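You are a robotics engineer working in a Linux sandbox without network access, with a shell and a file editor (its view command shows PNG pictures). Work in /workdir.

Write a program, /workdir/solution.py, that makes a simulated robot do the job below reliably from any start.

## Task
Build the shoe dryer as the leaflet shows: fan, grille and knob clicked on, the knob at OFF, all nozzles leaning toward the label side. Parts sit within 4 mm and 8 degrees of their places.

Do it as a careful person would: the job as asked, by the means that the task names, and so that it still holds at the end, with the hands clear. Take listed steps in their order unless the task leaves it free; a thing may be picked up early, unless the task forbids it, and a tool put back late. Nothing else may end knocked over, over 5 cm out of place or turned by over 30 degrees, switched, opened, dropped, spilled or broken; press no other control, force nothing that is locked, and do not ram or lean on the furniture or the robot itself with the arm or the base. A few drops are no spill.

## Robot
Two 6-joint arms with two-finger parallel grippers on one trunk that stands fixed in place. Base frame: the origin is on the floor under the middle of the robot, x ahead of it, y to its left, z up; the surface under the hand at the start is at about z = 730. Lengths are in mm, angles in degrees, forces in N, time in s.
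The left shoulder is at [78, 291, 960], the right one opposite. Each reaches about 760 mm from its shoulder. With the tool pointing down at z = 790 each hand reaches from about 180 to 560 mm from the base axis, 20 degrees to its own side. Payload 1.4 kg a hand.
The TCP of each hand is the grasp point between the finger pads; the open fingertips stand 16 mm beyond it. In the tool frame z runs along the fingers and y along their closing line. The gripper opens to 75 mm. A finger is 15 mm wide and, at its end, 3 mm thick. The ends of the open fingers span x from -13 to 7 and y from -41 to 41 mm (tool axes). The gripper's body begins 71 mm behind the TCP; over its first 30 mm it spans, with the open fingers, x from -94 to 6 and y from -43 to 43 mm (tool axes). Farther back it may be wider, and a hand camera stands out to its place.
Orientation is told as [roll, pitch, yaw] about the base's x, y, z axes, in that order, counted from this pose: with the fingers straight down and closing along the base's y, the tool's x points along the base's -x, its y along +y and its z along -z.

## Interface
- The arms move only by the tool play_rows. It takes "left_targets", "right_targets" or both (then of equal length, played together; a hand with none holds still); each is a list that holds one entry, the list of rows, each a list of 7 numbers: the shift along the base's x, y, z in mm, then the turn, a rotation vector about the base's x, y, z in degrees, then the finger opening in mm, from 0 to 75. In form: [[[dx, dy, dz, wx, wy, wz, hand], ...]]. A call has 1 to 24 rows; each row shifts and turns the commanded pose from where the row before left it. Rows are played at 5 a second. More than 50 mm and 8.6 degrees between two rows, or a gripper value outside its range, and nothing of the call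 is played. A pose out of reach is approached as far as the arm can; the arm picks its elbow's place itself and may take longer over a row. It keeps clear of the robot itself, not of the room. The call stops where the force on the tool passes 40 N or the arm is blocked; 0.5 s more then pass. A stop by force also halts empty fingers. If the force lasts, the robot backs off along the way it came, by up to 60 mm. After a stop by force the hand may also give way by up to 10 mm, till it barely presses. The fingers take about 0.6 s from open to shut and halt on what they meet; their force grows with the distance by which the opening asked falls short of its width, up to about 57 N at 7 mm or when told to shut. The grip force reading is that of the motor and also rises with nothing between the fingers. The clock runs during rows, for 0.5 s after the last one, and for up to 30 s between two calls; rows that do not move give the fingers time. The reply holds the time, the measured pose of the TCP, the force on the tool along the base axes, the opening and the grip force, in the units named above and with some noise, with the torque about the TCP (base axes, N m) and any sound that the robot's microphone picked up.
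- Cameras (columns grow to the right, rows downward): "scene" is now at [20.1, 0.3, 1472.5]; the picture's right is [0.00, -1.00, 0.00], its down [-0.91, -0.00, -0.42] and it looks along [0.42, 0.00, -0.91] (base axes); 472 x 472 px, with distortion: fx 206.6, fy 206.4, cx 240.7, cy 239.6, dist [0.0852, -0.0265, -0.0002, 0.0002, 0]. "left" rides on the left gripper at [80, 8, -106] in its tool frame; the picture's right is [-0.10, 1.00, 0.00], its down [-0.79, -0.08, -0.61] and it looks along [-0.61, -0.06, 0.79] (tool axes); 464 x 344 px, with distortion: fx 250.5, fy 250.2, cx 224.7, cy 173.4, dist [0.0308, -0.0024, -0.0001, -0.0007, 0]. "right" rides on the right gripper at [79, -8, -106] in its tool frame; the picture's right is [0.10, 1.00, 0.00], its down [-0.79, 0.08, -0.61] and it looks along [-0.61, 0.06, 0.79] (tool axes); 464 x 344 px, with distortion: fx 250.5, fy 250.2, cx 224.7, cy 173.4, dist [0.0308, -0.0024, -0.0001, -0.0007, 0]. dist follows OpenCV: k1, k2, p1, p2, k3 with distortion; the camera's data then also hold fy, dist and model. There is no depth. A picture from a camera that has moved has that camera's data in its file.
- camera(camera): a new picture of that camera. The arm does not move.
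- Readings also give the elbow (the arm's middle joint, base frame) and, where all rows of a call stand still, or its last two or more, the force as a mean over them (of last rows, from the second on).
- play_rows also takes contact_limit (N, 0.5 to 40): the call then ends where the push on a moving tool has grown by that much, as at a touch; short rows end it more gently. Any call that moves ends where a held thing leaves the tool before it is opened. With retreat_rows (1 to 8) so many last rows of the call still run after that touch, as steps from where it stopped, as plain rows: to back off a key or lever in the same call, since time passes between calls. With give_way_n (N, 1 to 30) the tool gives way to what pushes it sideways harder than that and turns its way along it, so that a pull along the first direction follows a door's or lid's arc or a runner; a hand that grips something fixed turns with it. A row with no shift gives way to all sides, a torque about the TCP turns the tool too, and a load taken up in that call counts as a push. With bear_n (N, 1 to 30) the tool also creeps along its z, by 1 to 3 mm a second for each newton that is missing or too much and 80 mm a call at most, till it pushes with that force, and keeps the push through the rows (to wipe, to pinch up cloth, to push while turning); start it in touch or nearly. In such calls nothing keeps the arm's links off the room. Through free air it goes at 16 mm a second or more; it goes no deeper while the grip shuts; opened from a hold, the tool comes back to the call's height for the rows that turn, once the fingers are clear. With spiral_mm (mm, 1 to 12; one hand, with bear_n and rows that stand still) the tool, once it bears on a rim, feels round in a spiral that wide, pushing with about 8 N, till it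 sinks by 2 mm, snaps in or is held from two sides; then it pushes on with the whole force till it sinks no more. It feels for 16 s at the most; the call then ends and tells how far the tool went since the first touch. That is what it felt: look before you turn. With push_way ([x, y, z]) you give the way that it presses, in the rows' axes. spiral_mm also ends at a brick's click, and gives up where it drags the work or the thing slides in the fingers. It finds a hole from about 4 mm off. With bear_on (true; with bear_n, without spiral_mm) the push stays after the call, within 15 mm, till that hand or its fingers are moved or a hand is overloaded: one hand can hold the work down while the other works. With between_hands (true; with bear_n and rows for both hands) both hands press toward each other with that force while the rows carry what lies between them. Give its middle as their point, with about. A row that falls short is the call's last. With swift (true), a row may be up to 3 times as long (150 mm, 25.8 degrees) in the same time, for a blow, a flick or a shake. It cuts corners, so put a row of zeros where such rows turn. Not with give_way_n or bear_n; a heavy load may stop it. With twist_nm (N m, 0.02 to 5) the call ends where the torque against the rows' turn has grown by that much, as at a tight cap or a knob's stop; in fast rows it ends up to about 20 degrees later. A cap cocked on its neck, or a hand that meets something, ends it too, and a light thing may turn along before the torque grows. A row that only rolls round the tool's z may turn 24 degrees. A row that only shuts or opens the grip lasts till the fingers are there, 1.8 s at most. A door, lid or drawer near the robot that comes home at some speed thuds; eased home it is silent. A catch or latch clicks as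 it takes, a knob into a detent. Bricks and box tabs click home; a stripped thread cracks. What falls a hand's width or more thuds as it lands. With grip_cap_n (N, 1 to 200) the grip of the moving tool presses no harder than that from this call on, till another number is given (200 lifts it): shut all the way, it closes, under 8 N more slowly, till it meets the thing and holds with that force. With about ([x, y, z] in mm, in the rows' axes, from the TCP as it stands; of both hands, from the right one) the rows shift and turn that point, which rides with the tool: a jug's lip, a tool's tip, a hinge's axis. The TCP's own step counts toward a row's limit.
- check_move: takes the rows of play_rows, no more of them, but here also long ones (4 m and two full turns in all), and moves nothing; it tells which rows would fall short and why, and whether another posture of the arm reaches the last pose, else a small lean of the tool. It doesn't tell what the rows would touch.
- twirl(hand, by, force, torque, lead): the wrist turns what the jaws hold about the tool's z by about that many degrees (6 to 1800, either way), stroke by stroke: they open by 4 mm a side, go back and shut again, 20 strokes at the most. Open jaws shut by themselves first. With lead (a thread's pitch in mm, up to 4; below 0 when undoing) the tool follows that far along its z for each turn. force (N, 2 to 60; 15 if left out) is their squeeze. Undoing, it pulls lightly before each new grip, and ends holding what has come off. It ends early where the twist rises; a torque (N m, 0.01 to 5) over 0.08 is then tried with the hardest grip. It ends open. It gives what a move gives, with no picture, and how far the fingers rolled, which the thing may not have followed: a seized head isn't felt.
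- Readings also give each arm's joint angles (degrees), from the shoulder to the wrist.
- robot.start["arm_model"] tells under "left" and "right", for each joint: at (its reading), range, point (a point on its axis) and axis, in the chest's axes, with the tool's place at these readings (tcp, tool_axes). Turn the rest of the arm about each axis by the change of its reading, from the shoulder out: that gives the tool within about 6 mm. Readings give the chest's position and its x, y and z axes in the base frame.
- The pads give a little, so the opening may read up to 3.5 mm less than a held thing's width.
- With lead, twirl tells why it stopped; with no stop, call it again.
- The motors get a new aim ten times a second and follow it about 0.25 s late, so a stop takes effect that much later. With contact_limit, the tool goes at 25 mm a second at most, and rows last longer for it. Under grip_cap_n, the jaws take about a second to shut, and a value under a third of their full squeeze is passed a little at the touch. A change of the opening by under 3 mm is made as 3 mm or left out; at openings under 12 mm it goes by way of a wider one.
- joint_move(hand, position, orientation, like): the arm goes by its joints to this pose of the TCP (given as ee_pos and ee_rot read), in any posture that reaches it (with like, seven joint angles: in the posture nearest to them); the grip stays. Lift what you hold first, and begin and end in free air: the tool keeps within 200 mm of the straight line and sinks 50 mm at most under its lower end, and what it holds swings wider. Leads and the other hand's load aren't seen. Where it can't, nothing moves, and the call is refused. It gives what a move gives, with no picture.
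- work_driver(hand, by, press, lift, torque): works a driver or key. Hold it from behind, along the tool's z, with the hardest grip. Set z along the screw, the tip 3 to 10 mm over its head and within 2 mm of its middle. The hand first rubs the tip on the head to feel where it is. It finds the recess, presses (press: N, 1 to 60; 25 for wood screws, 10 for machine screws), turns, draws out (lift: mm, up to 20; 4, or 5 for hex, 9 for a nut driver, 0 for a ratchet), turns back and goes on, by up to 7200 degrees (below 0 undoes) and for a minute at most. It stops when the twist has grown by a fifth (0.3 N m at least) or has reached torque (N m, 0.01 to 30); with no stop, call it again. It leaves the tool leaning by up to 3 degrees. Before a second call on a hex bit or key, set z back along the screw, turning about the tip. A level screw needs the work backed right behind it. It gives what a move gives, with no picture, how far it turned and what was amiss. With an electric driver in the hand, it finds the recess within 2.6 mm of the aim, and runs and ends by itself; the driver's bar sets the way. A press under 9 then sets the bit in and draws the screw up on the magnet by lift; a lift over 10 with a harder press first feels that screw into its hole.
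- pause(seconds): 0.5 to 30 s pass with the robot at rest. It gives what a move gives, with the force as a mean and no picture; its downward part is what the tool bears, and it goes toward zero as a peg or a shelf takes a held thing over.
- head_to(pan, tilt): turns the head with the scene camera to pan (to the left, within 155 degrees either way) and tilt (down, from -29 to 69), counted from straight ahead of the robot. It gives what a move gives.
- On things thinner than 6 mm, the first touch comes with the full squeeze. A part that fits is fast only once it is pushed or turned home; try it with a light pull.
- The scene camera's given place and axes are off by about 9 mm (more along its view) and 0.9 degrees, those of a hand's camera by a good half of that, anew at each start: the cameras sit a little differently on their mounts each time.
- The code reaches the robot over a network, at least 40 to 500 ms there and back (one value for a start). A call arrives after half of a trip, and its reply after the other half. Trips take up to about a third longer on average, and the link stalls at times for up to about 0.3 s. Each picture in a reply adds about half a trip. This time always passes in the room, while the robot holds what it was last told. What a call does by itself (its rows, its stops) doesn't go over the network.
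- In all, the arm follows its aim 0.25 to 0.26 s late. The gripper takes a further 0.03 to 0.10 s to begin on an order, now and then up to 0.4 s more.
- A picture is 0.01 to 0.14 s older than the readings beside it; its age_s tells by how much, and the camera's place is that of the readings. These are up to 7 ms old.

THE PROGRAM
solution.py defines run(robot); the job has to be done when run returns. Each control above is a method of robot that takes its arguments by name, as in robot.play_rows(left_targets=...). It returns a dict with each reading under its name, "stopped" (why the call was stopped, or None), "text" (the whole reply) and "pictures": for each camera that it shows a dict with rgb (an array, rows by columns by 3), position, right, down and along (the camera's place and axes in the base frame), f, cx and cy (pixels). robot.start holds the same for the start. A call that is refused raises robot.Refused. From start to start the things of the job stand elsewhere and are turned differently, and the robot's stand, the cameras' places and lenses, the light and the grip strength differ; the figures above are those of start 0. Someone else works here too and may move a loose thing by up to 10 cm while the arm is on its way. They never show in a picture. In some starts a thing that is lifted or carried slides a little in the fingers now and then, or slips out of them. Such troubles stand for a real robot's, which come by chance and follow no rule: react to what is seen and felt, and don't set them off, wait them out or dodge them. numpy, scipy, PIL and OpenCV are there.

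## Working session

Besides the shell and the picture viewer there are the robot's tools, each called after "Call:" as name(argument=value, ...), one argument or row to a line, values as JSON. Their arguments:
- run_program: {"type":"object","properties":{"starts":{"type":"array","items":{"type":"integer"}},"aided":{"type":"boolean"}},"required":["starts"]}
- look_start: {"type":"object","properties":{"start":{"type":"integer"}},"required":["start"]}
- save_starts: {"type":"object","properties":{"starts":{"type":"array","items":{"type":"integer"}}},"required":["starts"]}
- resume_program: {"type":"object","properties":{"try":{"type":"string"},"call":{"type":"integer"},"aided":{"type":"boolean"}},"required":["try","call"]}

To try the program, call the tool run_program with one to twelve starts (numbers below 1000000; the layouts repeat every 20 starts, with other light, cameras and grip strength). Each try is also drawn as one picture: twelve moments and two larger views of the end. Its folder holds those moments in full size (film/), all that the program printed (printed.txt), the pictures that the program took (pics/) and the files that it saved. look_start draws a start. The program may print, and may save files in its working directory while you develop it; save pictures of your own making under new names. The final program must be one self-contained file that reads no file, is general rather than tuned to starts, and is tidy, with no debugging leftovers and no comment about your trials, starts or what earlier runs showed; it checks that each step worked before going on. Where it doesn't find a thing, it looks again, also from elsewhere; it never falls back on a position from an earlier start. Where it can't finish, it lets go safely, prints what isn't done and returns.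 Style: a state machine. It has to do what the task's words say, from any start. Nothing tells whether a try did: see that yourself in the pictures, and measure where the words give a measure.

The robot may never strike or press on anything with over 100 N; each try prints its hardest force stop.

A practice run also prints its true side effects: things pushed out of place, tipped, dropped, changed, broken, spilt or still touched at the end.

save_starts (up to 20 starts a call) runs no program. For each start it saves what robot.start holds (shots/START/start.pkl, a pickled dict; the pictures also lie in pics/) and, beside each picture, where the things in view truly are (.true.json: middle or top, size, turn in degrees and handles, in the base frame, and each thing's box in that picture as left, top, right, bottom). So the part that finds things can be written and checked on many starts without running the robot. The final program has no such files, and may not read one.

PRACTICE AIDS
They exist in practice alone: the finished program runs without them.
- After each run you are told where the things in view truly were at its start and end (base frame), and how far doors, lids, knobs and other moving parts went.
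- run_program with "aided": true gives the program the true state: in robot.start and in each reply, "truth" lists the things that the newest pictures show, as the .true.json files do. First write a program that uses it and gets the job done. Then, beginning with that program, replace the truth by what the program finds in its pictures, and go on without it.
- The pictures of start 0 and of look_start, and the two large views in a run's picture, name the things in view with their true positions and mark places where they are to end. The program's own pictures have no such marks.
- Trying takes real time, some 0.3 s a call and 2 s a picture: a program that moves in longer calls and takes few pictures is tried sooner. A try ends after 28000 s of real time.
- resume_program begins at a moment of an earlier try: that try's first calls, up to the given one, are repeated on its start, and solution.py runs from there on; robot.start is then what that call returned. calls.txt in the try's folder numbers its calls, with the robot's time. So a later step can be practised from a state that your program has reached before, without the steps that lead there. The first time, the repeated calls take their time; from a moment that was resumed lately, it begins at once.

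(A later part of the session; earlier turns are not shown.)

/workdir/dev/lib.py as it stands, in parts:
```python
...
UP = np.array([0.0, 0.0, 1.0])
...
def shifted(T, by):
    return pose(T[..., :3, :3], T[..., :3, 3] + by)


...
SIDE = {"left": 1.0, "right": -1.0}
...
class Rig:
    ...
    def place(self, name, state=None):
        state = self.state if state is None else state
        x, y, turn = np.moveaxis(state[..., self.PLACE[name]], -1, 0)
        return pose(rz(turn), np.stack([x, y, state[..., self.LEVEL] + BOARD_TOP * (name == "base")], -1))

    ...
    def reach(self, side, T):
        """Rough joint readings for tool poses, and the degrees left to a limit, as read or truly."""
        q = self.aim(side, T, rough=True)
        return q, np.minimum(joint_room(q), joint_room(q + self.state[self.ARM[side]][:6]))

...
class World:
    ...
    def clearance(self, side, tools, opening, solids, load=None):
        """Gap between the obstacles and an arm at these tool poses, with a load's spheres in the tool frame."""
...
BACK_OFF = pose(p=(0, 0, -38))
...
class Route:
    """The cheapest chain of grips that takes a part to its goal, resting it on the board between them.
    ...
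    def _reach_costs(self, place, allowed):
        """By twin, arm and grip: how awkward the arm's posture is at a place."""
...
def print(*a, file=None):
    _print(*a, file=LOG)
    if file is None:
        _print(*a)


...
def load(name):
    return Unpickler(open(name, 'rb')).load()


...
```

View /workdir/runs/037_start10/film.png

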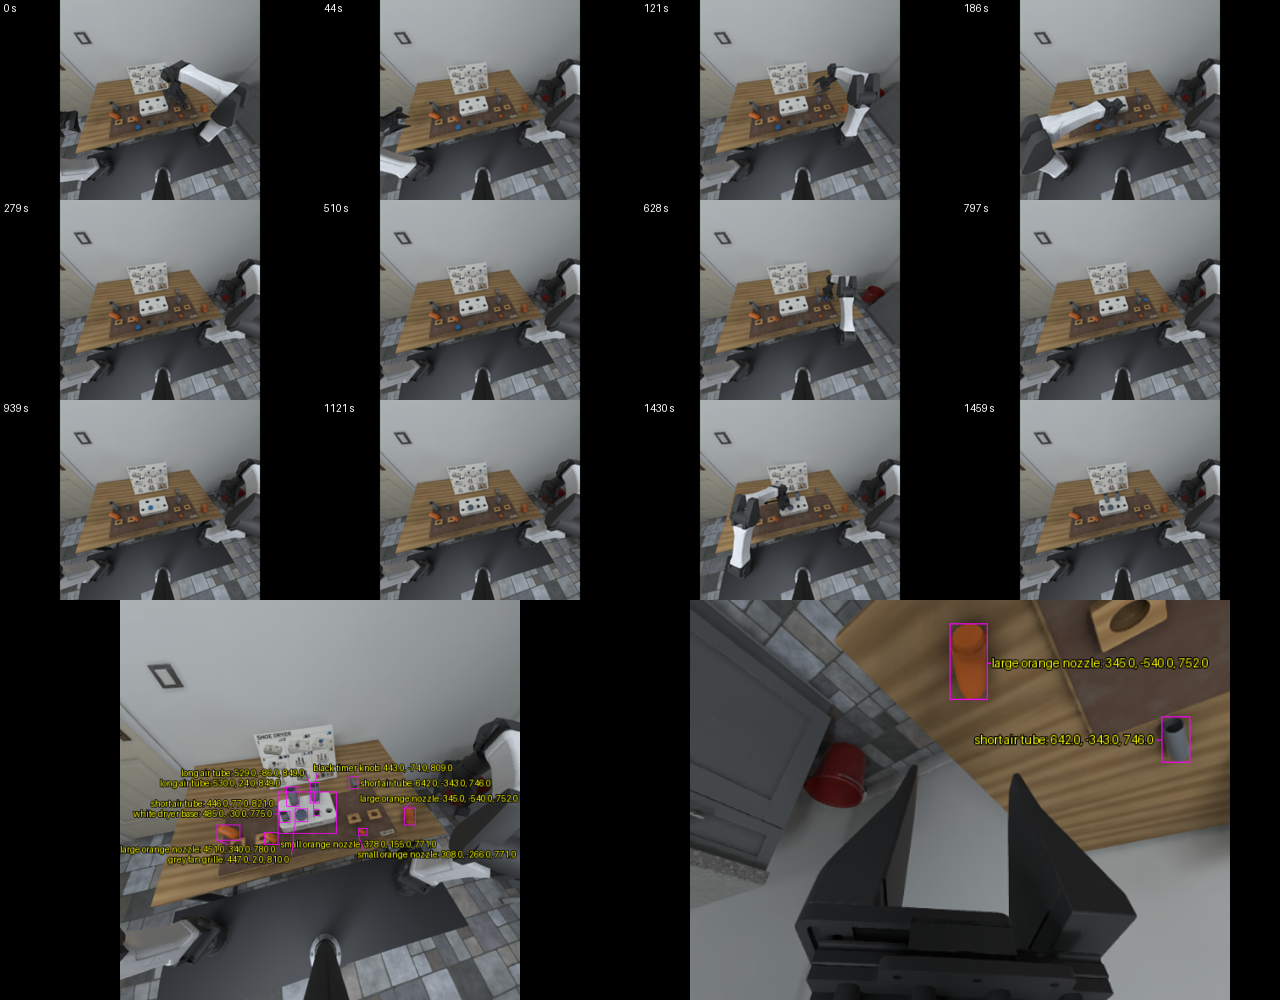

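```bash
cd /workdir && awk '/^301 PICK/,/^319 CARRY/' runs/037_start10/log.txt | cut -c1-150; awk '/^442 PICK/,/^459 CARRY/' runs/037_start10/log.txt | cut -c1-150; grep "width" runs/037_start1[08]/log.txt | cut -c18-; grep "^[0-9]" runs/037_start10/log.txt | tail -8;  grep "^[0-9]" runs/037_start18/log.txt | tail -8
```

```text
301 PICK 595.9
    refit filter True 66 0.94 [ 0.7  1.6  0.3  0.4 -0.4  0. ] -0.16
    shot 008 filter
      creep 4.0 [0.4 0.9 0. ] [ 0.3 -0.4 -0. ] 0.0 [-1.5 -0.6  0.1]
      creep 34.3 [-0.2  0.4  0. ] [ 0.3 -0.4 -0. ] 2.5 [-1.2  0.5  1. ]
      creep 28.8 [-1.8  0.2 -0. ] [ 0.4 -0.1 -0.1] 0.0 [0.5 0.2 0.3]
      creep 20.0 [ 0.6 -0.4  0. ] [ 0.3 -0.3 -0.1] 0.0 [ 0.2 -1.1  1. ]
      creep 11.7 [-0.4 -0.1 -0. ] [ 0.4 -0.2 -0. ] 0.0 [1.6 0.1 1.5]
      creep 3.8 [-0.3  0.7  0. ] [ 0.4 -0.1 -0. ] 0.0 [ 3.3 -0.6  0.8]
    refit filter True 79 0.9 [ 0.2 -0.2 -0.1 -0.2  0.   0. ] -0.05
    shot 009 filter
    width 43.4 44.8 [ 2.1 -0.4  3.5  0.3 -0.3 -0. ]
      creep 25.0 [0. 0. 0.] [0. 0. 0.] 5.3 [ 0.4 -0.1 -0.6]
      creep 23.3 [ 2.9 -0.6  0. ] [-0.2 -0.8 -0. ] 0.0 [-1.5  0.6 -0.1]
      creep 15.4 [-0.8  0.   0. ] [-0.1 -0.5 -0. ] 0.0 [ 0.2 -0.3 -0.1]
      creep 9.3 [-0.   0.2  0. ] [-0.2 -0.6 -0. ] 0.0 [-0.9 -0.2  0.1]
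      creep 1.7 [-0.8  0.2  0. ] [-0.2 -0.6 -0. ] 0.0 [-3.6  1.6 -0.9]
    hold 52 1.0 [1.0] [ 0.1 -0.2 -0.2  0.8  1.6  0. ] 0.11
319 CARRY 621.8
442 PICK 796.9
    refit filter True 66 0.83 [ 1.2  2.3  0.3  0.1 -0.4 -0.2] -0.11
    shot 017 filter
      creep 3.4 [-1.3  3.  -0. ] [ 0.1 -0.3  0.1] 0.0 [-0.7 -0.1  0.8]
      creep 33.9 [-0.9  0.7 -0. ] [-0.  -0.3  0.2] 0.0 [ 5.2 -1.2  0.7]
      creep 27.6 [-1.3 -1.  -0. ] [ 0.  -0.1  0.1] 0.0 [ 0.5 -0.4  1.2]
      creep 20.1 [ 0.5 -0.5  0. ] [ 0.  -0.1  0.1] 0.0 [ 0.1 -0.3  1.1]
      creep 11.4 [-0.   0.1  0. ] [ 0.  -0.2  0.2] 0.0 [0.2 0.2 0.7]
      creep 3.6 [ 0.  -0.4 -0. ] [ 0.  -0.2  0.1] 0.0 [0.2 0.5 1.1]
    refit filter True 77 0.87 [-0.1 -1.  -0.5 -0.  -0.2 -0.1] -0.08
    shot 018 filter
    width 43.7 44.8 [ 1.5 -0.1  4.  -0.  -0.2  0.2]
      creep 25.0 [0. 0. 0.] [0. 0. 0.] 4.9 [ 2.  -0.6 -1. ]
      creep 22.9 [ 1.7 -0.5  0. ] [-0.  -0.5 -0. ] 0.0 [-1.3  0.5 -0.6]
      creep 14.4 [-0.5 -0.   0. ] [-0.1 -0.6 -0.1] 1.8 [ 0.7 -0.5 -2.4]
      creep 9.2 [ 0.3 -0.2  0. ] [-0.1 -0.7 -0. ] 0.0 [ 0.8  0.7 -1. ]
    hold 54 1.0 [1.0] [ 0.4 -0.1  0.2  0.7  1.6 -0.2] 0.17
459 CARRY 821.5
log.txt:    width 10.5 11.8 [-0.9  1.3 -1.2  0.1  0.1 -0.2]
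log.txt:    width 43.4 44.8 [-0.3 -1.6  2.6 -0.6 -0.1  0.2]
log.txt:    width 43.4 44.8 [ 2.1 -0.4  3.5  0.3 -0.3 -0. ]
log.txt:    width 43.4 44.8 [ 1.4 -0.7  3.1 -0.2 -0.5 -0.1]
log.txt:    width 43.4 44.8 [-0.9  0.8  2.3 -0.1 -0.5  0.1]
log.txt:    width 43.7 44.8 [ 1.5 -0.1  4.  -0.  -0.2  0.2]
log.txt:    width 43.1 44.8 [ 0.4 -0.3  1.   0.2  0.2  0.1]
log.txt:    width 56.1 57 [-0.1 -0.2  0.4  0.4 -0.1 -0. ]
log.txt:    width 25.4 26.6 [ 0.2 -0.3  0.1  0.1 -0.5  0.3]
log.txt:    width 32.2 33.8 [-1.8  0.3 -0.8 -0.1  0.5 -0.4]
log.txt:    width 41.9 43.8 [ 0.5 -0.7  0.8 -0.3  0.   0.3]
log.txt:    width 25.4 26.9 [ 1.2 -0.5  1.9  0.1 -0.3  0.4]
log.txt:    width 10.4 11.8 [-1.5  0.6 -0.7 -0.1  0.5 -0. ]
log.txt:    width 43.2 44.8 [ 0.7 -0.8  1.9 -0.2 -0.6  0.1]
log.txt:    width 43.2 44.8 [ 0.4  0.4  1.7  0.4 -0.2  0.4]
log.txt:    width 43.3 44.8 [ 0.9 -0.1  3.5  0.3 -0.  -0.1]
log.txt:    width 43.6 44.8 [-0.   0.1  4.2  0.1  0.1  0.1]
log.txt:    width 43.0 44.8 [ 0.8 -0.1  1.1  0.  -0.  -0.3]
log.txt:    width 55.5 57 [ 0.4 -0.9  0.9 -0.2  0.1 -0.4]
log.txt:    width 25.7 26.6 [ 0.7  0.1  0.4 -0.3 -0.1  0. ]
log.txt:    width 41.9 43.8 [-0.  -0.4  0.1  0.   0.3 -0.3]
log.txt:    width 32.2 34.0 [-2.9 -0.7  4.3 -0.2  0.3  0.1]
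log.txt:    width 32.2 34.0 [-2.4 -0.5 -0.7 -0.   0.9  0. ]
797 CHECK 1350.5
798 CHOOSE 1350.5
801 PICK 1357.6
820 CARRY 1385.8
820 INSERT 1385.8
863 CHECK 1451.1
864 CHOOSE 1451.1
867 FINISH 1457.9
767 CHECK 1112.7
768 CHOOSE 1112.7
771 PICK 1118.9
789 CARRY 1141.0
789 INSERT 1141.0
828 CHECK 1192.0
829 CHOOSE 1192.0
832 FINISH 1196.8
```

```bash
cd /workdir && cat src/g_world.py | sed -n 1,128p; sed -n 118,180p src/a_geometry.py; cat dev/t22.py
```

```text
# ---------------------------------------------------------------- keeping clear


class World:
    """The table, the fixtures and the parts, as obstacles."""

    REACH = 60.0

    def __init__(self, rig):
        self.rig, self.parts, self.table = rig, [], None
        self.unknown_below = TABLE_LEVEL + 150

    def solids(self, skip=()):
        """Every obstacle as (owner, pose, hull)."""
        found = [("trunk", np.eye(4), hull) for hull in (TRUNK, *SHOULDERS)]
        for name, fixture in FIXTURES.items():
            T = self.rig.place(name)
            found += [(name, T, hull) for hull in fixture.hulls]
        found += [(part, part.T, hull) for part in self.parts if part.T is not None for hull in part.kind.hulls]
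        return [solid for solid in found if solid[0] not in skip]

    def carry_fitted(self):
        """Keeps the fitted parts on the base as its estimated place changes."""
        for part in self.parts:
            if part.fitted is not None:
                part.T = self.rig.place("base") @ part.fitted

    def ground(self, points):
        """Height of what a loose part would rest on under points: the table, the board, a holder or the base."""
        on_board, on_base = (move(inv(self.rig.place(name)), points)[..., :2] for name in ("board", "base"))
        height = BOARD_TOP * (abs(on_board) < BOARD_SIZE).all(-1)
        near = (abs(on_board[..., 1] - BLOCKS[0][1]) < 25)
        for x, y, a, b in BLOCKS:
            on_block = near & (abs(on_board[..., 0] - x) < 31)
            height[on_block] = np.where(norm((on_board[on_block] - (x, y)) / (a + 5, b + 5)) < 1, BLOCK_TOP - SPIGOT, BLOCK_TOP)
        height[(abs(on_base) < (137, 82)).all(-1)] = BOARD_TOP + BASE_TOP
        return self.rig.level + height

    def grounded(self, kind, T):
        """Poses raised or lowered till the part touches the ground."""
        corners = move(T, kind.corners)
        return shifted(T, (self.ground(corners) - corners[..., 2]).max(-1)[..., None] * UP)

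    def room(self, centres, radii, solids, floor=None):
        """For each set of spheres, the gap to the nearest obstacle; gaps over REACH are not told apart."""
        floor = max(self.rig.level, self.unknown_below) if floor is None else floor
        gaps = np.minimum((centres[..., 2] - radii).min(-1) - floor, self.REACH)
        lows, highs = (centres - radii[:, None]).min(-2), (centres + radii[:, None]).max(-2)
        for owner, T, hull in solids:
            corners = move(T, hull.verts)
            low, high = corners.min(0), corners.max(0)
            sets = np.flatnonzero(np.maximum(low - highs, lows - high).max(-1) < gaps)
            if len(sets):
                apart = np.maximum(low - centres[sets], centres[sets] - high).max(-1) - radii
                rows, columns = np.nonzero(apart < gaps[sets, None])
                points = move(inv(T), centres[sets[rows], columns])
                distance = hull.distance(points)
                if owner == "base":
                    distance = base_distance(points, distance)
                np.minimum.at(gaps, sets[rows], distance - radii[columns])
        return gaps

    def clearance(self, side, tools, opening, solids, load=None):
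        """Gap between the obstacles and an arm at these tool poses, with a load's spheres in the tool frame."""
        spheres = gripper_spheres(opening)
        centres, radii = self.rig.links(side, self.rig.aim(side, tools, rough=True))
        centres, radii = [move(tools, spheres[..., :3]), centres[:, 3:]], [GRIPPER_BEADS[:, 3], radii[3:]]
        if load is not None:
            centres.append(move(tools, load[:, :3]))
            radii.append(load[:, 3])
        guard = TRUNK.distance(move(tools, GUARDED)).min(-1) - 4
        return np.minimum(self.room(np.concatenate(centres, 1), np.concatenate(radii), solids), guard)

    def in_sight(self, eyes, target, solids):
        """Which eyes have a free line to the target."""
        line = target + (eyes - target)[:, None] * np.linspace(0.12, 1, 16)[:, None]
        gaps = np.full(len(eyes), np.inf)
        for _, T, hull in solids:
            gaps = np.minimum(gaps, hull.distance(move(inv(T), line)).min(-1))
        return gaps > 4


def base_distance(points, to_box):
    """Adds the well, its rim and the knob's shaft to the distance from the base's box."""
    from_well, height = norm(points[:, :2] - WELL), points[:, 2]
    rim = np.maximum(abs(from_well - 24) - 1.5, height - WELL_RIM)
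    shaft = np.maximum(norm(points[:, :2] - KNOB_SHAFT) - 3, height - BASE_TOP - 11)
    return np.minimum(np.minimum(rim, shaft), np.maximum(to_box, 22.8 - from_well))


def joint_path(corners):
    """Postures along straight lines in joint space, close enough for clearance tests."""
    path = [corners[0][None]]
    for a, b in zip(corners, corners[1:]):
        count = int(norm((b - a) * [9, 9, 8, 4.5, 3.5, 2.2]) / 16) + 2
        path.append(np.linspace(a, b, count)[1:])
    return np.vstack(path)


def plan_path(world, side, start, goal, opening, solids, load, rng):
    """A joint path that keeps well clear of everything, except near its two ends."""
    ends = np.array([start, goal])
    end_tools = world.rig.tool(side, ends)
    end_gaps = world.clearance(side, end_tools, opening, solids, load)

    def is_clear(path, margin):
        for stride in (4, 1):
            away = [norm((path[::stride] - end) * [7, 7, 6, 4, 3, 2]) for end in ends]
            needed = np.minimum(*(gap - 1 + 0.2 * far for gap, far in zip(end_gaps, away)))
            tools = world.rig.tool(side, path[::stride])
            if (world.clearance(side, tools, opening, solids, load) < np.minimum(needed, margin)).any():
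                return False
        return True

    def raised(i, count):
        inward = unit((arm_root(side) - end_tools[i, :3, 3]) * [1, 1, 0])
        shift = (rng.uniform(10, 190, (count, 1)) * UP + rng.uniform(-10, 130, (count, 1)) * inward
                 + rng.normal(0, 15, (count, 3)) - rng.uniform(0, 50, (count, 1)) * end_tools[i, :3, 2])
        return np.clip(world.rig.aim(side, shifted(end_tools[i], shift)), JOINT_LOW + 4, JOINT_HIGH - 4)

    for margins in ((22, 12), (16, 9), (12, 6), (9, 4)):
        firsts, lasts = raised(0, 60), raised(1, 60)
        routes = [[start, goal]] + [[start, a, b, goal] for a, b in zip(firsts, lasts)]
        routes += [[start, a + share * (b - a), goal] for a, b, share in zip(firsts, lasts, rng.uniform(0, 1, 40))]
        for margin, path in itertools.product(margins, sorted(map(joint_path, routes), key=len)):
            if is_clear(path, margin):
                return path
    return None
# ---------------------------------------------------------------- arm kinematics
# Joints: heading, shoulder, elbow, wrist pitch, wrist swing, tool roll.

SIDE = {"left": 1.0, "right": -1.0}
OTHER = {"left": "right", "right": "left"}
TOOL_DOWN = np.diag([-1.0, 1.0, -1.0])
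UPPER_ARM = np.array([0.0, 0.0, 264.0])
FOREARM = np.array([245.0, 0.0, 60.0])
WRIST = np.array([0.0, 0.0, -74.0])
TOOL = np.array([44.0, 0.0, 166.3])
JOINT_LOW = np.array([-110.0, -60.0, 33.0, -88.0, -88.0, -118.0])
JOINT_HIGH = np.array([110.0, 118.0, 170.0, 88.0, 88.0, 118.0])


def arm_root(side):
    return np.array([60.0, 300.0 * SIDE[side], 960.0])


def arm_chain(side, q):
    """The tool's pose, the joints' places from shoulder to wrist, and the wrist swing's axis."""
    q = np.moveaxis(np.asarray(q, float), -1, 0)
    plane = rz(q[0])
    shoulder = arm_root(side) + 20 * plane[..., 0]
    elbow = shoulder + plane @ ry(q[1]) @ UPPER_ARM
    pitch = elbow + plane @ ry(q[1] + q[2] - 90) @ FOREARM
    link = plane @ ry(q[1] + q[2] + q[3] - 180)
    swing = pitch + link @ WRIST
    R = link @ rx(q[4]) @ rz(q[5]) @ TOOL_DOWN
    return pose(R, swing + R @ TOOL), (shoulder, elbow, pitch, swing), link[..., 0]


def forward(side, q):
    return arm_chain(side, q)[0]


def inverse(side, T):
    """Joint angles for tool poses; a pose out of reach gives a straight elbow."""
    R = T[..., :3, :3]
    swing = T[..., :3, 3] - R @ TOOL - arm_root(side)
    plane = heading(swing)
    local = rz(-plane) @ R @ TOOL_DOWN
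    pitch = np.degrees(np.arctan2(local[..., 0, 2], local[..., 2, 2]))
    drop = ry(pitch) @ WRIST
    out = np.hypot(swing[..., 0], swing[..., 1]) - 20 - drop[..., 0]
    up = swing[..., 2] - drop[..., 2]
    a, b = UPPER_ARM[2], norm(FOREARM)
    bend = np.arccos(np.clip((out ** 2 + up ** 2 - a * a - b * b) / (2 * a * b), -1, 1))
    shoulder = np.degrees(np.arctan2(out, up) - np.arctan2(b * np.sin(bend), a + b * np.cos(bend)))
    elbow = np.degrees(bend + np.arctan2(FOREARM[2], FOREARM[0]))
    side_tilt = np.degrees(np.arcsin(np.clip(-local[..., 1, 2], -1, 1)))
    roll = np.degrees(np.arctan2(local[..., 1, 0], local[..., 1, 1]))
    wrist = (pitch - shoulder - elbow) % 360 - 180
    return np.stack([plane, shoulder, elbow, wrist, side_tilt, roll], -1)


def joint_room(q):
    """Degrees left to the nearest joint limit."""
    return np.minimum(q - JOINT_LOW, JOINT_HIGH - q).min(-1)


def read_pose(reply, side):
    roll, pitch, yaw = reply[side + "_ee_rot"]
    return pose(rz(yaw) @ ry(pitch) @ rx(roll) @ TOOL_DOWN, reply[side + "_ee_pos"])
from t14 import *
import time
KN={'black fan rotor':FAN,'blue air filter':FILTER,'grey fan grille':GRILLE,'black timer knob':KNOB,'short air tube':SHORT_TUBE,'long air tube':LONG_TUBE,'small orange nozzle':SMALL_NOZZLE,'large orange nozzle':LARGE_NOZZLE}
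def fake(s):
    rig=Rig(pickle.load(open(f'/workdir/shots/{s%20}/start.pkl','rb')));w=World(rig);w.unknown_below=0;th=truth(s)
    for t in th:
        for n in ('base','board'):
            if n in t['name']: rig.put(n,[*t['centre'][:2],t['yaw']])
    rig.put('leaflet',[rig.place('board')[0,3]+260,rig.place('board')[1,3],0])
    for t in th:
        if t['name'] in KN:
            k=KN[t['name']];p=Part(k);r=min(k.rests,key=lambda r:abs(angle_between(r[:3,2],UP)-t['tilt']));T=pose(rz(t['yaw']))@r
            T=shifted(T,t['centre']-move(T,k.centre));v=move(T,k.verts);T[2,3]+=(w.ground(v)-v[:,2]).max();p.T=T;p.tilt=t['tilt'];w.parts.append(p)
    return w
if __name__=='__main__':
  for s in map(int,sys.argv[1:]):
    w=fake(s);B=w.rig.place('base');print('layout',s)
    for step in leaflet_steps():
        for seat in step:
            c=[p for p in w.parts if p.kind is seat.kind and not p.seat]
            if not c: continue
            p=min(c,key=lambda p:abs(p.centre[1]-(B@seat.T)[1,3]));t=time.time();r=Route(w,p,B@seat.T,seat.depth)
            if r.leg is None or r.leg.cost>7 or len(sys.argv)<3: print('  ',seat.kind.name,p.tilt,None if r.leg is None else (round(float(r.leg.cost),1),r.chain),round(time.time()-t,1))
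            p.T=B@seat.T;p.seat=seat
```

```bash
cd /workdir && sed -n 303,316p runs/037_start10/calls.txt | cut -c1-220; awk '/^504 INSERT/,/CHECK/' runs/037_start10/log.txt | cut -c1-120 | head -40
```

```text
303 601.0 s play_rows
304 602.7 s play_rows
305 603.1 s camera
306 604.6 s play_rows
307 605.9 s play_rows
308 607.2 s play_rows
309 608.5 s play_rows
310 609.8 s play_rows
311 611.1 s play_rows
312 611.5 s camera
313 615.1 s play_rows
314 616.5 s play_rows
315 617.8 s play_rows
316 619.1 s play_rows
504 INSERT 885.5
    hold 55 1.0 [1.0] [ 0.1 -0.1 -0.   0.1  0.3 -0. ] 0.11
    base [(True, 'base', 289, 0.89, 2.18, 2.27)]
    seen 288 0.89 [ 0.1  0.1  0.1 -0.   0.   0. ]
    shot 022 hover
      creep 16.1 [-1.3  1.3  0. ] [ 0.1 -0.3  0. ] 0.0 [0.9 1.  0.2]
      creep 7.8 [1.1 0.  0. ] [ 0.1 -0.4 -0. ] 2.2 [ 0.6 -0.2  0.9]
      creep 2.2 [-0.2 -0.8  0. ] [-0.  -0.2 -0. ] 0.0 [0.2 0.5 0.1]
      order 8.8 [0 0 0] [-0.2 -0.1  9.7] [0.3 0.4 0. ] 
    seen 271 0.92 [ 0.9 -0.6 -0.  -0.1  0.  -0. ]
    shot 023 hover
    servo [-1.   0.5  9.8]
      order 7.9 [0 0 0] [-0.8  0.2  8.9] [-0.1 -0.1  1.1] 
      order 7.9 [0 0 0] [-0.5 -0.1  7.3] [-2.8 -2.2 -0.3] 
      order 7.9 [0 0 0] [-0.4  0.   7.4] [-3.1 -1.5 -0.1] 
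    seen 273 0.91 [ 1.2 -0.8  0.  -0.1 -0.  -0.1]
    shot 024 hover
    servo [-0.7  0.2  7.3]
      order 7.8 [0 0 0] [0.8 0.6 6.9] [-2.1 -2.  -0.1] 
      order 7.8 [0 0 0] [0.3 0.3 6.5] [0.9 1.  0.6] 
    seen 262 0.92 [ 1.4 -0.9  0.1 -0.  -0.  -0.1]
    shot 025 hover
    servo [0.1 0.5 6.4]
      order 4.7 [0 0 0] [-0.5  0.   3.6] [2.1 1.  0.5] 
      order 1.7 [0 0 0] [0.  0.2 1.4] [1.4 0.9 0.3] 
      order -1.3 [0 0 0] [-0.1  0.4  0.5] [2.5 1.5 1.9] 
      order -4.3 [0 0 0] [-0.2  0.6  0.3] [4.3 4.  2.3] 
      order 0.3 [ 0.  0. -3.] [ 0.1 -0.2 -0.1] [-0.7 -0.6  3.7] 
      order -0.1 [ 0.  0. -5.] [ 0.3 -0.5 -0.4] [-1.7 -0.1  5.2] 
   try (0, 0) True [ 0.3 -0.5 -0.4] 5.0
      order -0.4 [-0. -0. -1.] [-0.3  0.7 -0. ] [-2.2 -1.6  1.5] 
      creep 37.5 [-1.6 -0.7 -0.1] [-0.5  0.4 -0. ] 5.9 [3.1 1.6 1.1]
      creep 37.4 [-0.   0.2 -0. ] [-0.2  0.  -0. ] 9.8 [-1.8 -1.1 -1. ]
      creep 35.3 [3.6 1.9 0.2] [ 0.4 -0.8  0. ] 0.0 [-2.4 -0.8 -0.8]
      creep 27.8 [-0.5  0.8 -0. ] [0.1 0.  0. ] 2.4 [-0.9 -0.7 -0.4]
      creep 24.2 [0.1 0.7 0. ] [ 0.3 -0.2  0. ] 0.0 [-1.2 -1.5 -0.9]
      creep 16.6 [-1.  -0.2 -0. ] [ 0.2 -0.   0. ] 3.0 [ 1.9  0.7 -1.5]
      creep 13.6 [0.2 0.1 0. ] [ 0.3 -0.2  0. ] 0.0 [ 3.8  2.3 -1. ]
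      creep 7.2 [0.1 1.1 0. ] [ 0.4 -0.2  0.1] 0.0 [-1.6 -1.4 -1.2]
535 CHECK 932.5
```

```bash
cd /workdir/dev && cat > t46.py <<'E'
from t36 import *
import lib
for name in sys.argv[1:]:
    job=lib.load('/workdir/runs/'+name);w=job.world;B=job.rig.place('base')
    seat=next(s for s in job.seats if s.part is None)
    print(seat.kind.name,seat.setbacks,[(p.kind.name,p.T is None) for p in w.parts if p.fitted is None])
    for p in w.parts:
        if p.kind is seat.kind and p.fitted is None and p.T is not None:
            print(p.centre,p.T[:3,:3].round(2))
            r=Route(w,p,B@seat.T,seat.depth);print(r.leg and r.chain, len(r.places))
            c=Route._reach_costs(r,p.T,True);print('reachable',np.isfinite(c).sum((0,2)),'free',np.isfinite(r.costs[0]).sum((0,2)),'goal',np.isfinite(r.costs[1]).sum((0,2)))
            for t,a,g in np.argwhere(np.isfinite(c))[:40]:
                T=p.T@r.handles[t,g];side=list(SIDE)[a];tools=np.array([T,T@BACK_OFF,shifted(T,25*UP)])
                print(side,T[:3,3].round(),T[:3,2].round(2),T[:3,0].round(2),job.rig.reach(side,tools)[1].round(),w.clearance(side,tools,r.widths[g]+18,r.solids).round(1))
E
python3 t46.py 037_start10/state864.pkl 037_start18/state829.pkl | cut -c1-200
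```

```text
short tube 0 [('short tube', False), ('large nozzle', False), ('large nozzle', False), ('small nozzle', False), ('small nozzle', False)]
[ 645.55 -344.39  745.11] [[ 0.01  0.01 -1.  ]
 [-0.61 -0.79 -0.02]
 [-0.79  0.61 -0.  ]]
None 520
reachable [ 0 24] free [0 0] goal [27 58]
right [ 619. -350.  749.] [ 0.49  0.69 -0.53] [-0.87  0.38 -0.31] [11. 14. 12.] [-15.2   2.4   9.8]
right [ 618. -349.  748.] [ 0.63  0.62 -0.47] [-0.77  0.5  -0.39] [33. 31. 33.] [-15.3  -2.3   9.7]
right [ 617. -348.  748.] [ 0.76  0.52 -0.39] [-0.65  0.6  -0.47] [38. 35. 38.] [-16.4  -6.4   6.5]
right [ 617. -347.  747.] [ 0.86  0.41 -0.3 ] [-0.51  0.68 -0.53] [39. 37. 42.] [-32.4 -20.9  -7.4]
right [ 616. -346.  746.] [ 0.94  0.29 -0.21] [-0.35  0.74 -0.57] [21. 16. 23.] [-38.1 -33.8 -23.1]
right [ 616. -345.  745.] [ 0.98  0.15 -0.1 ] [-0.19  0.78 -0.6 ] [ 6. -1.  8.] [-53.1 -49.1 -35.9]
right [ 635. -349.  748.] [ 0.63  0.62 -0.47] [-0.77  0.5  -0.39] [31. 32. 32.] [-15.3   1.6   9.7]
right [ 634. -348.  748.] [ 0.76  0.52 -0.39] [-0.65  0.6  -0.47] [38. 36. 38.] [-16.4  -3.9   7.8]
right [ 634. -347.  747.] [ 0.86  0.41 -0.3 ] [-0.51  0.68 -0.53] [42. 40. 45.] [-32.3 -20.8  -7.3]
right [ 633. -346.  746.] [ 0.94  0.29 -0.21] [-0.35  0.74 -0.57] [24. 19. 26.] [-38.  -33.8 -23. ]
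right [ 633. -345.  745.] [ 0.98  0.15 -0.1 ] [-0.19  0.78 -0.6 ] [ 9.  2. 11.] [-53.  -49.1 -36. ]
right [ 620. -340.  751.] [ 0.35 -0.57 -0.74] [-0.94 -0.22 -0.27] [13. 19. 13.] [-9.3 15.4 15.7]
right [ 619. -341.  750.] [ 0.51 -0.52 -0.68] [-0.86 -0.32 -0.4 ] [39. 45. 39.] [-9.7 10.6 15.3]
right [ 618. -342.  749.] [ 0.65 -0.46 -0.61] [-0.76 -0.4  -0.51] [55. 55. 56.] [-9.9  5.4 15.1]
right [ 617. -342.  748.] [ 0.77 -0.38 -0.51] [-0.63 -0.48 -0.61] [56. 54. 59.] [-12.5   0.7  12.5]
right [ 617. -343.  748.] [ 0.87 -0.29 -0.39] [-0.49 -0.54 -0.69] [37. 33. 40.] [-33.3 -18.3  -8.3]
right [ 616. -344.  746.] [ 0.94 -0.19 -0.27] [-0.33 -0.58 -0.75] [20. 14. 23.] [-43.7 -33.7 -28.7]
right [ 616. -345.  745.] [ 0.99 -0.09 -0.13] [-0.16 -0.6  -0.78] [ 5. -3.  7.] [-63.1 -58.  -38.1]
right [ 636. -341.  750.] [ 0.51 -0.52 -0.68] [-0.86 -0.32 -0.4 ] [31. 38. 31.] [-9.7 16.3 15.3]
right [ 635. -341.  749.] [ 0.65 -0.46 -0.61] [-0.76 -0.4  -0.51] [49. 55. 49.] [-9.9 13.1 15.1]
right [ 634. -342.  749.] [ 0.77 -0.38 -0.51] [-0.63 -0.48 -0.61] [58. 57. 62.] [-12.5   6.8  12.5]
right [ 634. -343.  748.] [ 0.87 -0.29 -0.39] [-0.49 -0.54 -0.69] [40. 36. 43.] [-33.2 -18.3  -8.2]
right [ 633. -344.  746.] [ 0.94 -0.19 -0.27] [-0.33 -0.58 -0.75] [23. 17. 26.] [-43.6 -33.7 -28.6]
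right [ 633. -344.  745.] [ 0.99 -0.09 -0.13] [-0.16 -0.6  -0.78] [ 8.  1. 11.] [-63.1 -58.  -38.1]
long tube 0 [('long tube', False), ('large nozzle', False), ('large nozzle', False), ('small nozzle', False), ('small nozzle', False)]
[666.01 195.72 746.77] [[ 0.   -0.   -1.  ]
 [-0.92  0.4  -0.  ]
 [ 0.4   0.92  0.  ]]
None 344
reachable [45  3] free [0 0] goal [53 82]
left [611. 190. 749.] [ 0.64  0.71 -0.31] [-0.77  0.59 -0.25] [17. 17. 19.] [-30.  -29.4 -25.5]
left [610. 191. 749.] [ 0.76  0.59 -0.26] [-0.65  0.7  -0.3 ] [25. 22. 25.] [-29.9 -29.6 -24.3]
left [610. 193. 748.] [ 0.86  0.46 -0.2 ] [-0.5   0.79 -0.34] [33. 29. 33.] [-27.3 -29.5 -11.9]
left [609. 194. 748.] [ 0.94  0.32 -0.14] [-0.35  0.86 -0.37] [22. 17. 23.] [-36.5 -32.3 -12.5]
left [609. 195. 747.] [ 0.98  0.16 -0.07] [-0.18  0.9  -0.39] [ 8.  2. 10.] [-37.3 -34.6 -22.3]
left [613. 198. 753.] [ 0.34 -0.37 -0.86] [-0.94 -0.14 -0.31] [15. 22. 14.] [-5.9 18.4 19.1]
left [612. 198. 753.] [ 0.5  -0.34 -0.8 ] [-0.87 -0.2  -0.46] [39. 47. 39.] [-6.5 13.7 18.5]
left [611. 198. 752.] [ 0.64 -0.3  -0.7 ] [-0.77 -0.26 -0.59] [55. 63. 55.] [-6.7 10.  10.6]
left [610. 197. 751.] [ 0.77 -0.25 -0.59] [-0.64 -0.31 -0.7 ] [62. 60. 65.] [-22.4  -0.2 -12.5]
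left [610. 197. 750.] [ 0.87 -0.2  -0.46] [-0.5  -0.35 -0.79] [43. 40. 47.] [-29.8 -12.3 -30.5]
left [609. 196. 749.] [ 0.94 -0.13 -0.32] [-0.34 -0.38 -0.86] [26. 20. 29.] [-43.5 -35.1 -28.5]
left [609. 196. 747.] [ 0.98 -0.06 -0.16] [-0.17 -0.39 -0.9 ] [10.  2. 12.] [-66.  -59.9 -41. ]
left [628. 191. 749.] [ 0.64  0.71 -0.31] [-0.77  0.59 -0.25] [ 6.  9. 10.] [-25.1 -25.7 -12.8]
left [627. 192. 749.] [ 0.76  0.59 -0.26] [-0.65  0.7  -0.3 ] [25. 22. 25.] [-29.8 -30.8 -13.7]
left [627. 193. 748.] [ 0.86  0.46 -0.2 ] [-0.5   0.79 -0.34] [33. 30. 33.] [-27.3 -29.5  -8.5]
left [626. 194. 748.] [ 0.94  0.32 -0.14] [-0.35  0.86 -0.37] [25. 20. 26.] [-36.4 -32.3 -12.6]
left [626. 195. 747.] [ 0.98  0.16 -0.07] [-0.18  0.9  -0.39] [12.  5. 13.] [-37.4 -34.7 -22.4]
left [629. 198. 753.] [ 0.5  -0.34 -0.8 ] [-0.87 -0.2  -0.46] [31. 39. 30.] [-6.5 11.6 18.5]
left [628. 198. 752.] [ 0.64 -0.3  -0.7 ] [-0.77 -0.26 -0.59] [48. 58. 48.] [-6.7 18.4 15.6]
left [627. 197. 751.] [ 0.77 -0.25 -0.59] [-0.64 -0.31 -0.7 ] [60. 63. 61.] [-11.1  -6.2  -6. ]
left [627. 197. 750.] [ 0.87 -0.2  -0.46] [-0.5  -0.35 -0.79] [46. 43. 50.] [-29.9 -23.3 -13.6]
left [626. 196. 748.] [ 0.94 -0.13 -0.32] [-0.34 -0.38 -0.86] [29. 23. 32.] [-43.5 -35.1 -28.5]
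left [626. 196. 747.] [ 0.98 -0.06 -0.16] [-0.17 -0.39 -0.9 ] [13.  6. 16.] [-66.1 -60.  -41.1]
left [644. 192. 749.] [ 0.76  0.59 -0.26] [-0.65  0.7  -0.3 ] [26. 23. 26.] [-29.8 -29.3  -7.3]
left [644. 193. 748.] [ 0.86  0.46 -0.2 ] [-0.5   0.79 -0.34] [34. 31. 34.] [-27.3 -29.4  -8.4]
left [643. 194. 748.] [ 0.94  0.32 -0.14] [-0.35  0.86 -0.37] [28. 23. 30.] [-36.4 -32.3 -18.1]
left [643. 195. 747.] [ 0.98  0.16 -0.07] [-0.18  0.9  -0.39] [15.  8. 17.] [-37.4 -34.7 -22.4]
left [643. 197. 746.] [ 1.  0. -0.] [-0.    0.92 -0.4 ] [ 5. -3.  6.] [-49.  -48.9 -38.8]
left [646. 198. 753.] [ 0.5  -0.34 -0.8 ] [-0.87 -0.2  -0.46] [21. 31. 20.] [-6.5 17.6 18.5]
left [645. 198. 752.] [ 0.64 -0.3  -0.7 ] [-0.77 -0.26 -0.59] [41. 51. 41.] [-6.8 20.  18.2]
left [644. 197. 751.] [ 0.77 -0.25 -0.59] [-0.64 -0.31 -0.7 ] [54. 65. 55.] [-6.7 -6.1  6.6]
left [644. 197. 750.] [ 0.87 -0.2  -0.46] [-0.5  -0.35 -0.79] [50. 46. 53.] [-29.9 -24.1  -4.9]
left [643. 196. 748.] [ 0.94 -0.13 -0.32] [-0.34 -0.38 -0.86] [32. 27. 35.] [-43.5 -35.2 -28.5]
left [643. 196. 747.] [ 0.98 -0.06 -0.16] [-0.17 -0.39 -0.9 ] [17.  9. 19.] [-66.1 -60.  -41.1]
left [661. 192. 749.] [ 0.76  0.59 -0.26] [-0.65  0.7  -0.3 ] [16. 24. 20.] [-26.3 -26.9  -6.5]
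left [661. 193. 748.] [ 0.86  0.46 -0.2 ] [-0.5   0.79 -0.34] [33. 32. 35.] [-27.3 -29.4  -8.3]
left [663. 198. 753.] [ 0.5  -0.34 -0.8 ] [-0.87 -0.2  -0.46] [ 8. 22.  7.] [-6.5 23.7 18.5]
left [662. 198. 752.] [ 0.64 -0.3  -0.7 ] [-0.77 -0.26 -0.59] [33. 45. 33.] [-6.8 19.9 18.2]
left [661. 197. 751.] [ 0.77 -0.25 -0.59] [-0.64 -0.31 -0.7 ] [48. 60. 49.] [-6.7  2.2 18.3]
left [661. 197. 750.] [ 0.87 -0.2  -0.46] [-0.5  -0.35 -0.79] [53. 49. 56.] [-29.9 -12.4  -4.9]
```

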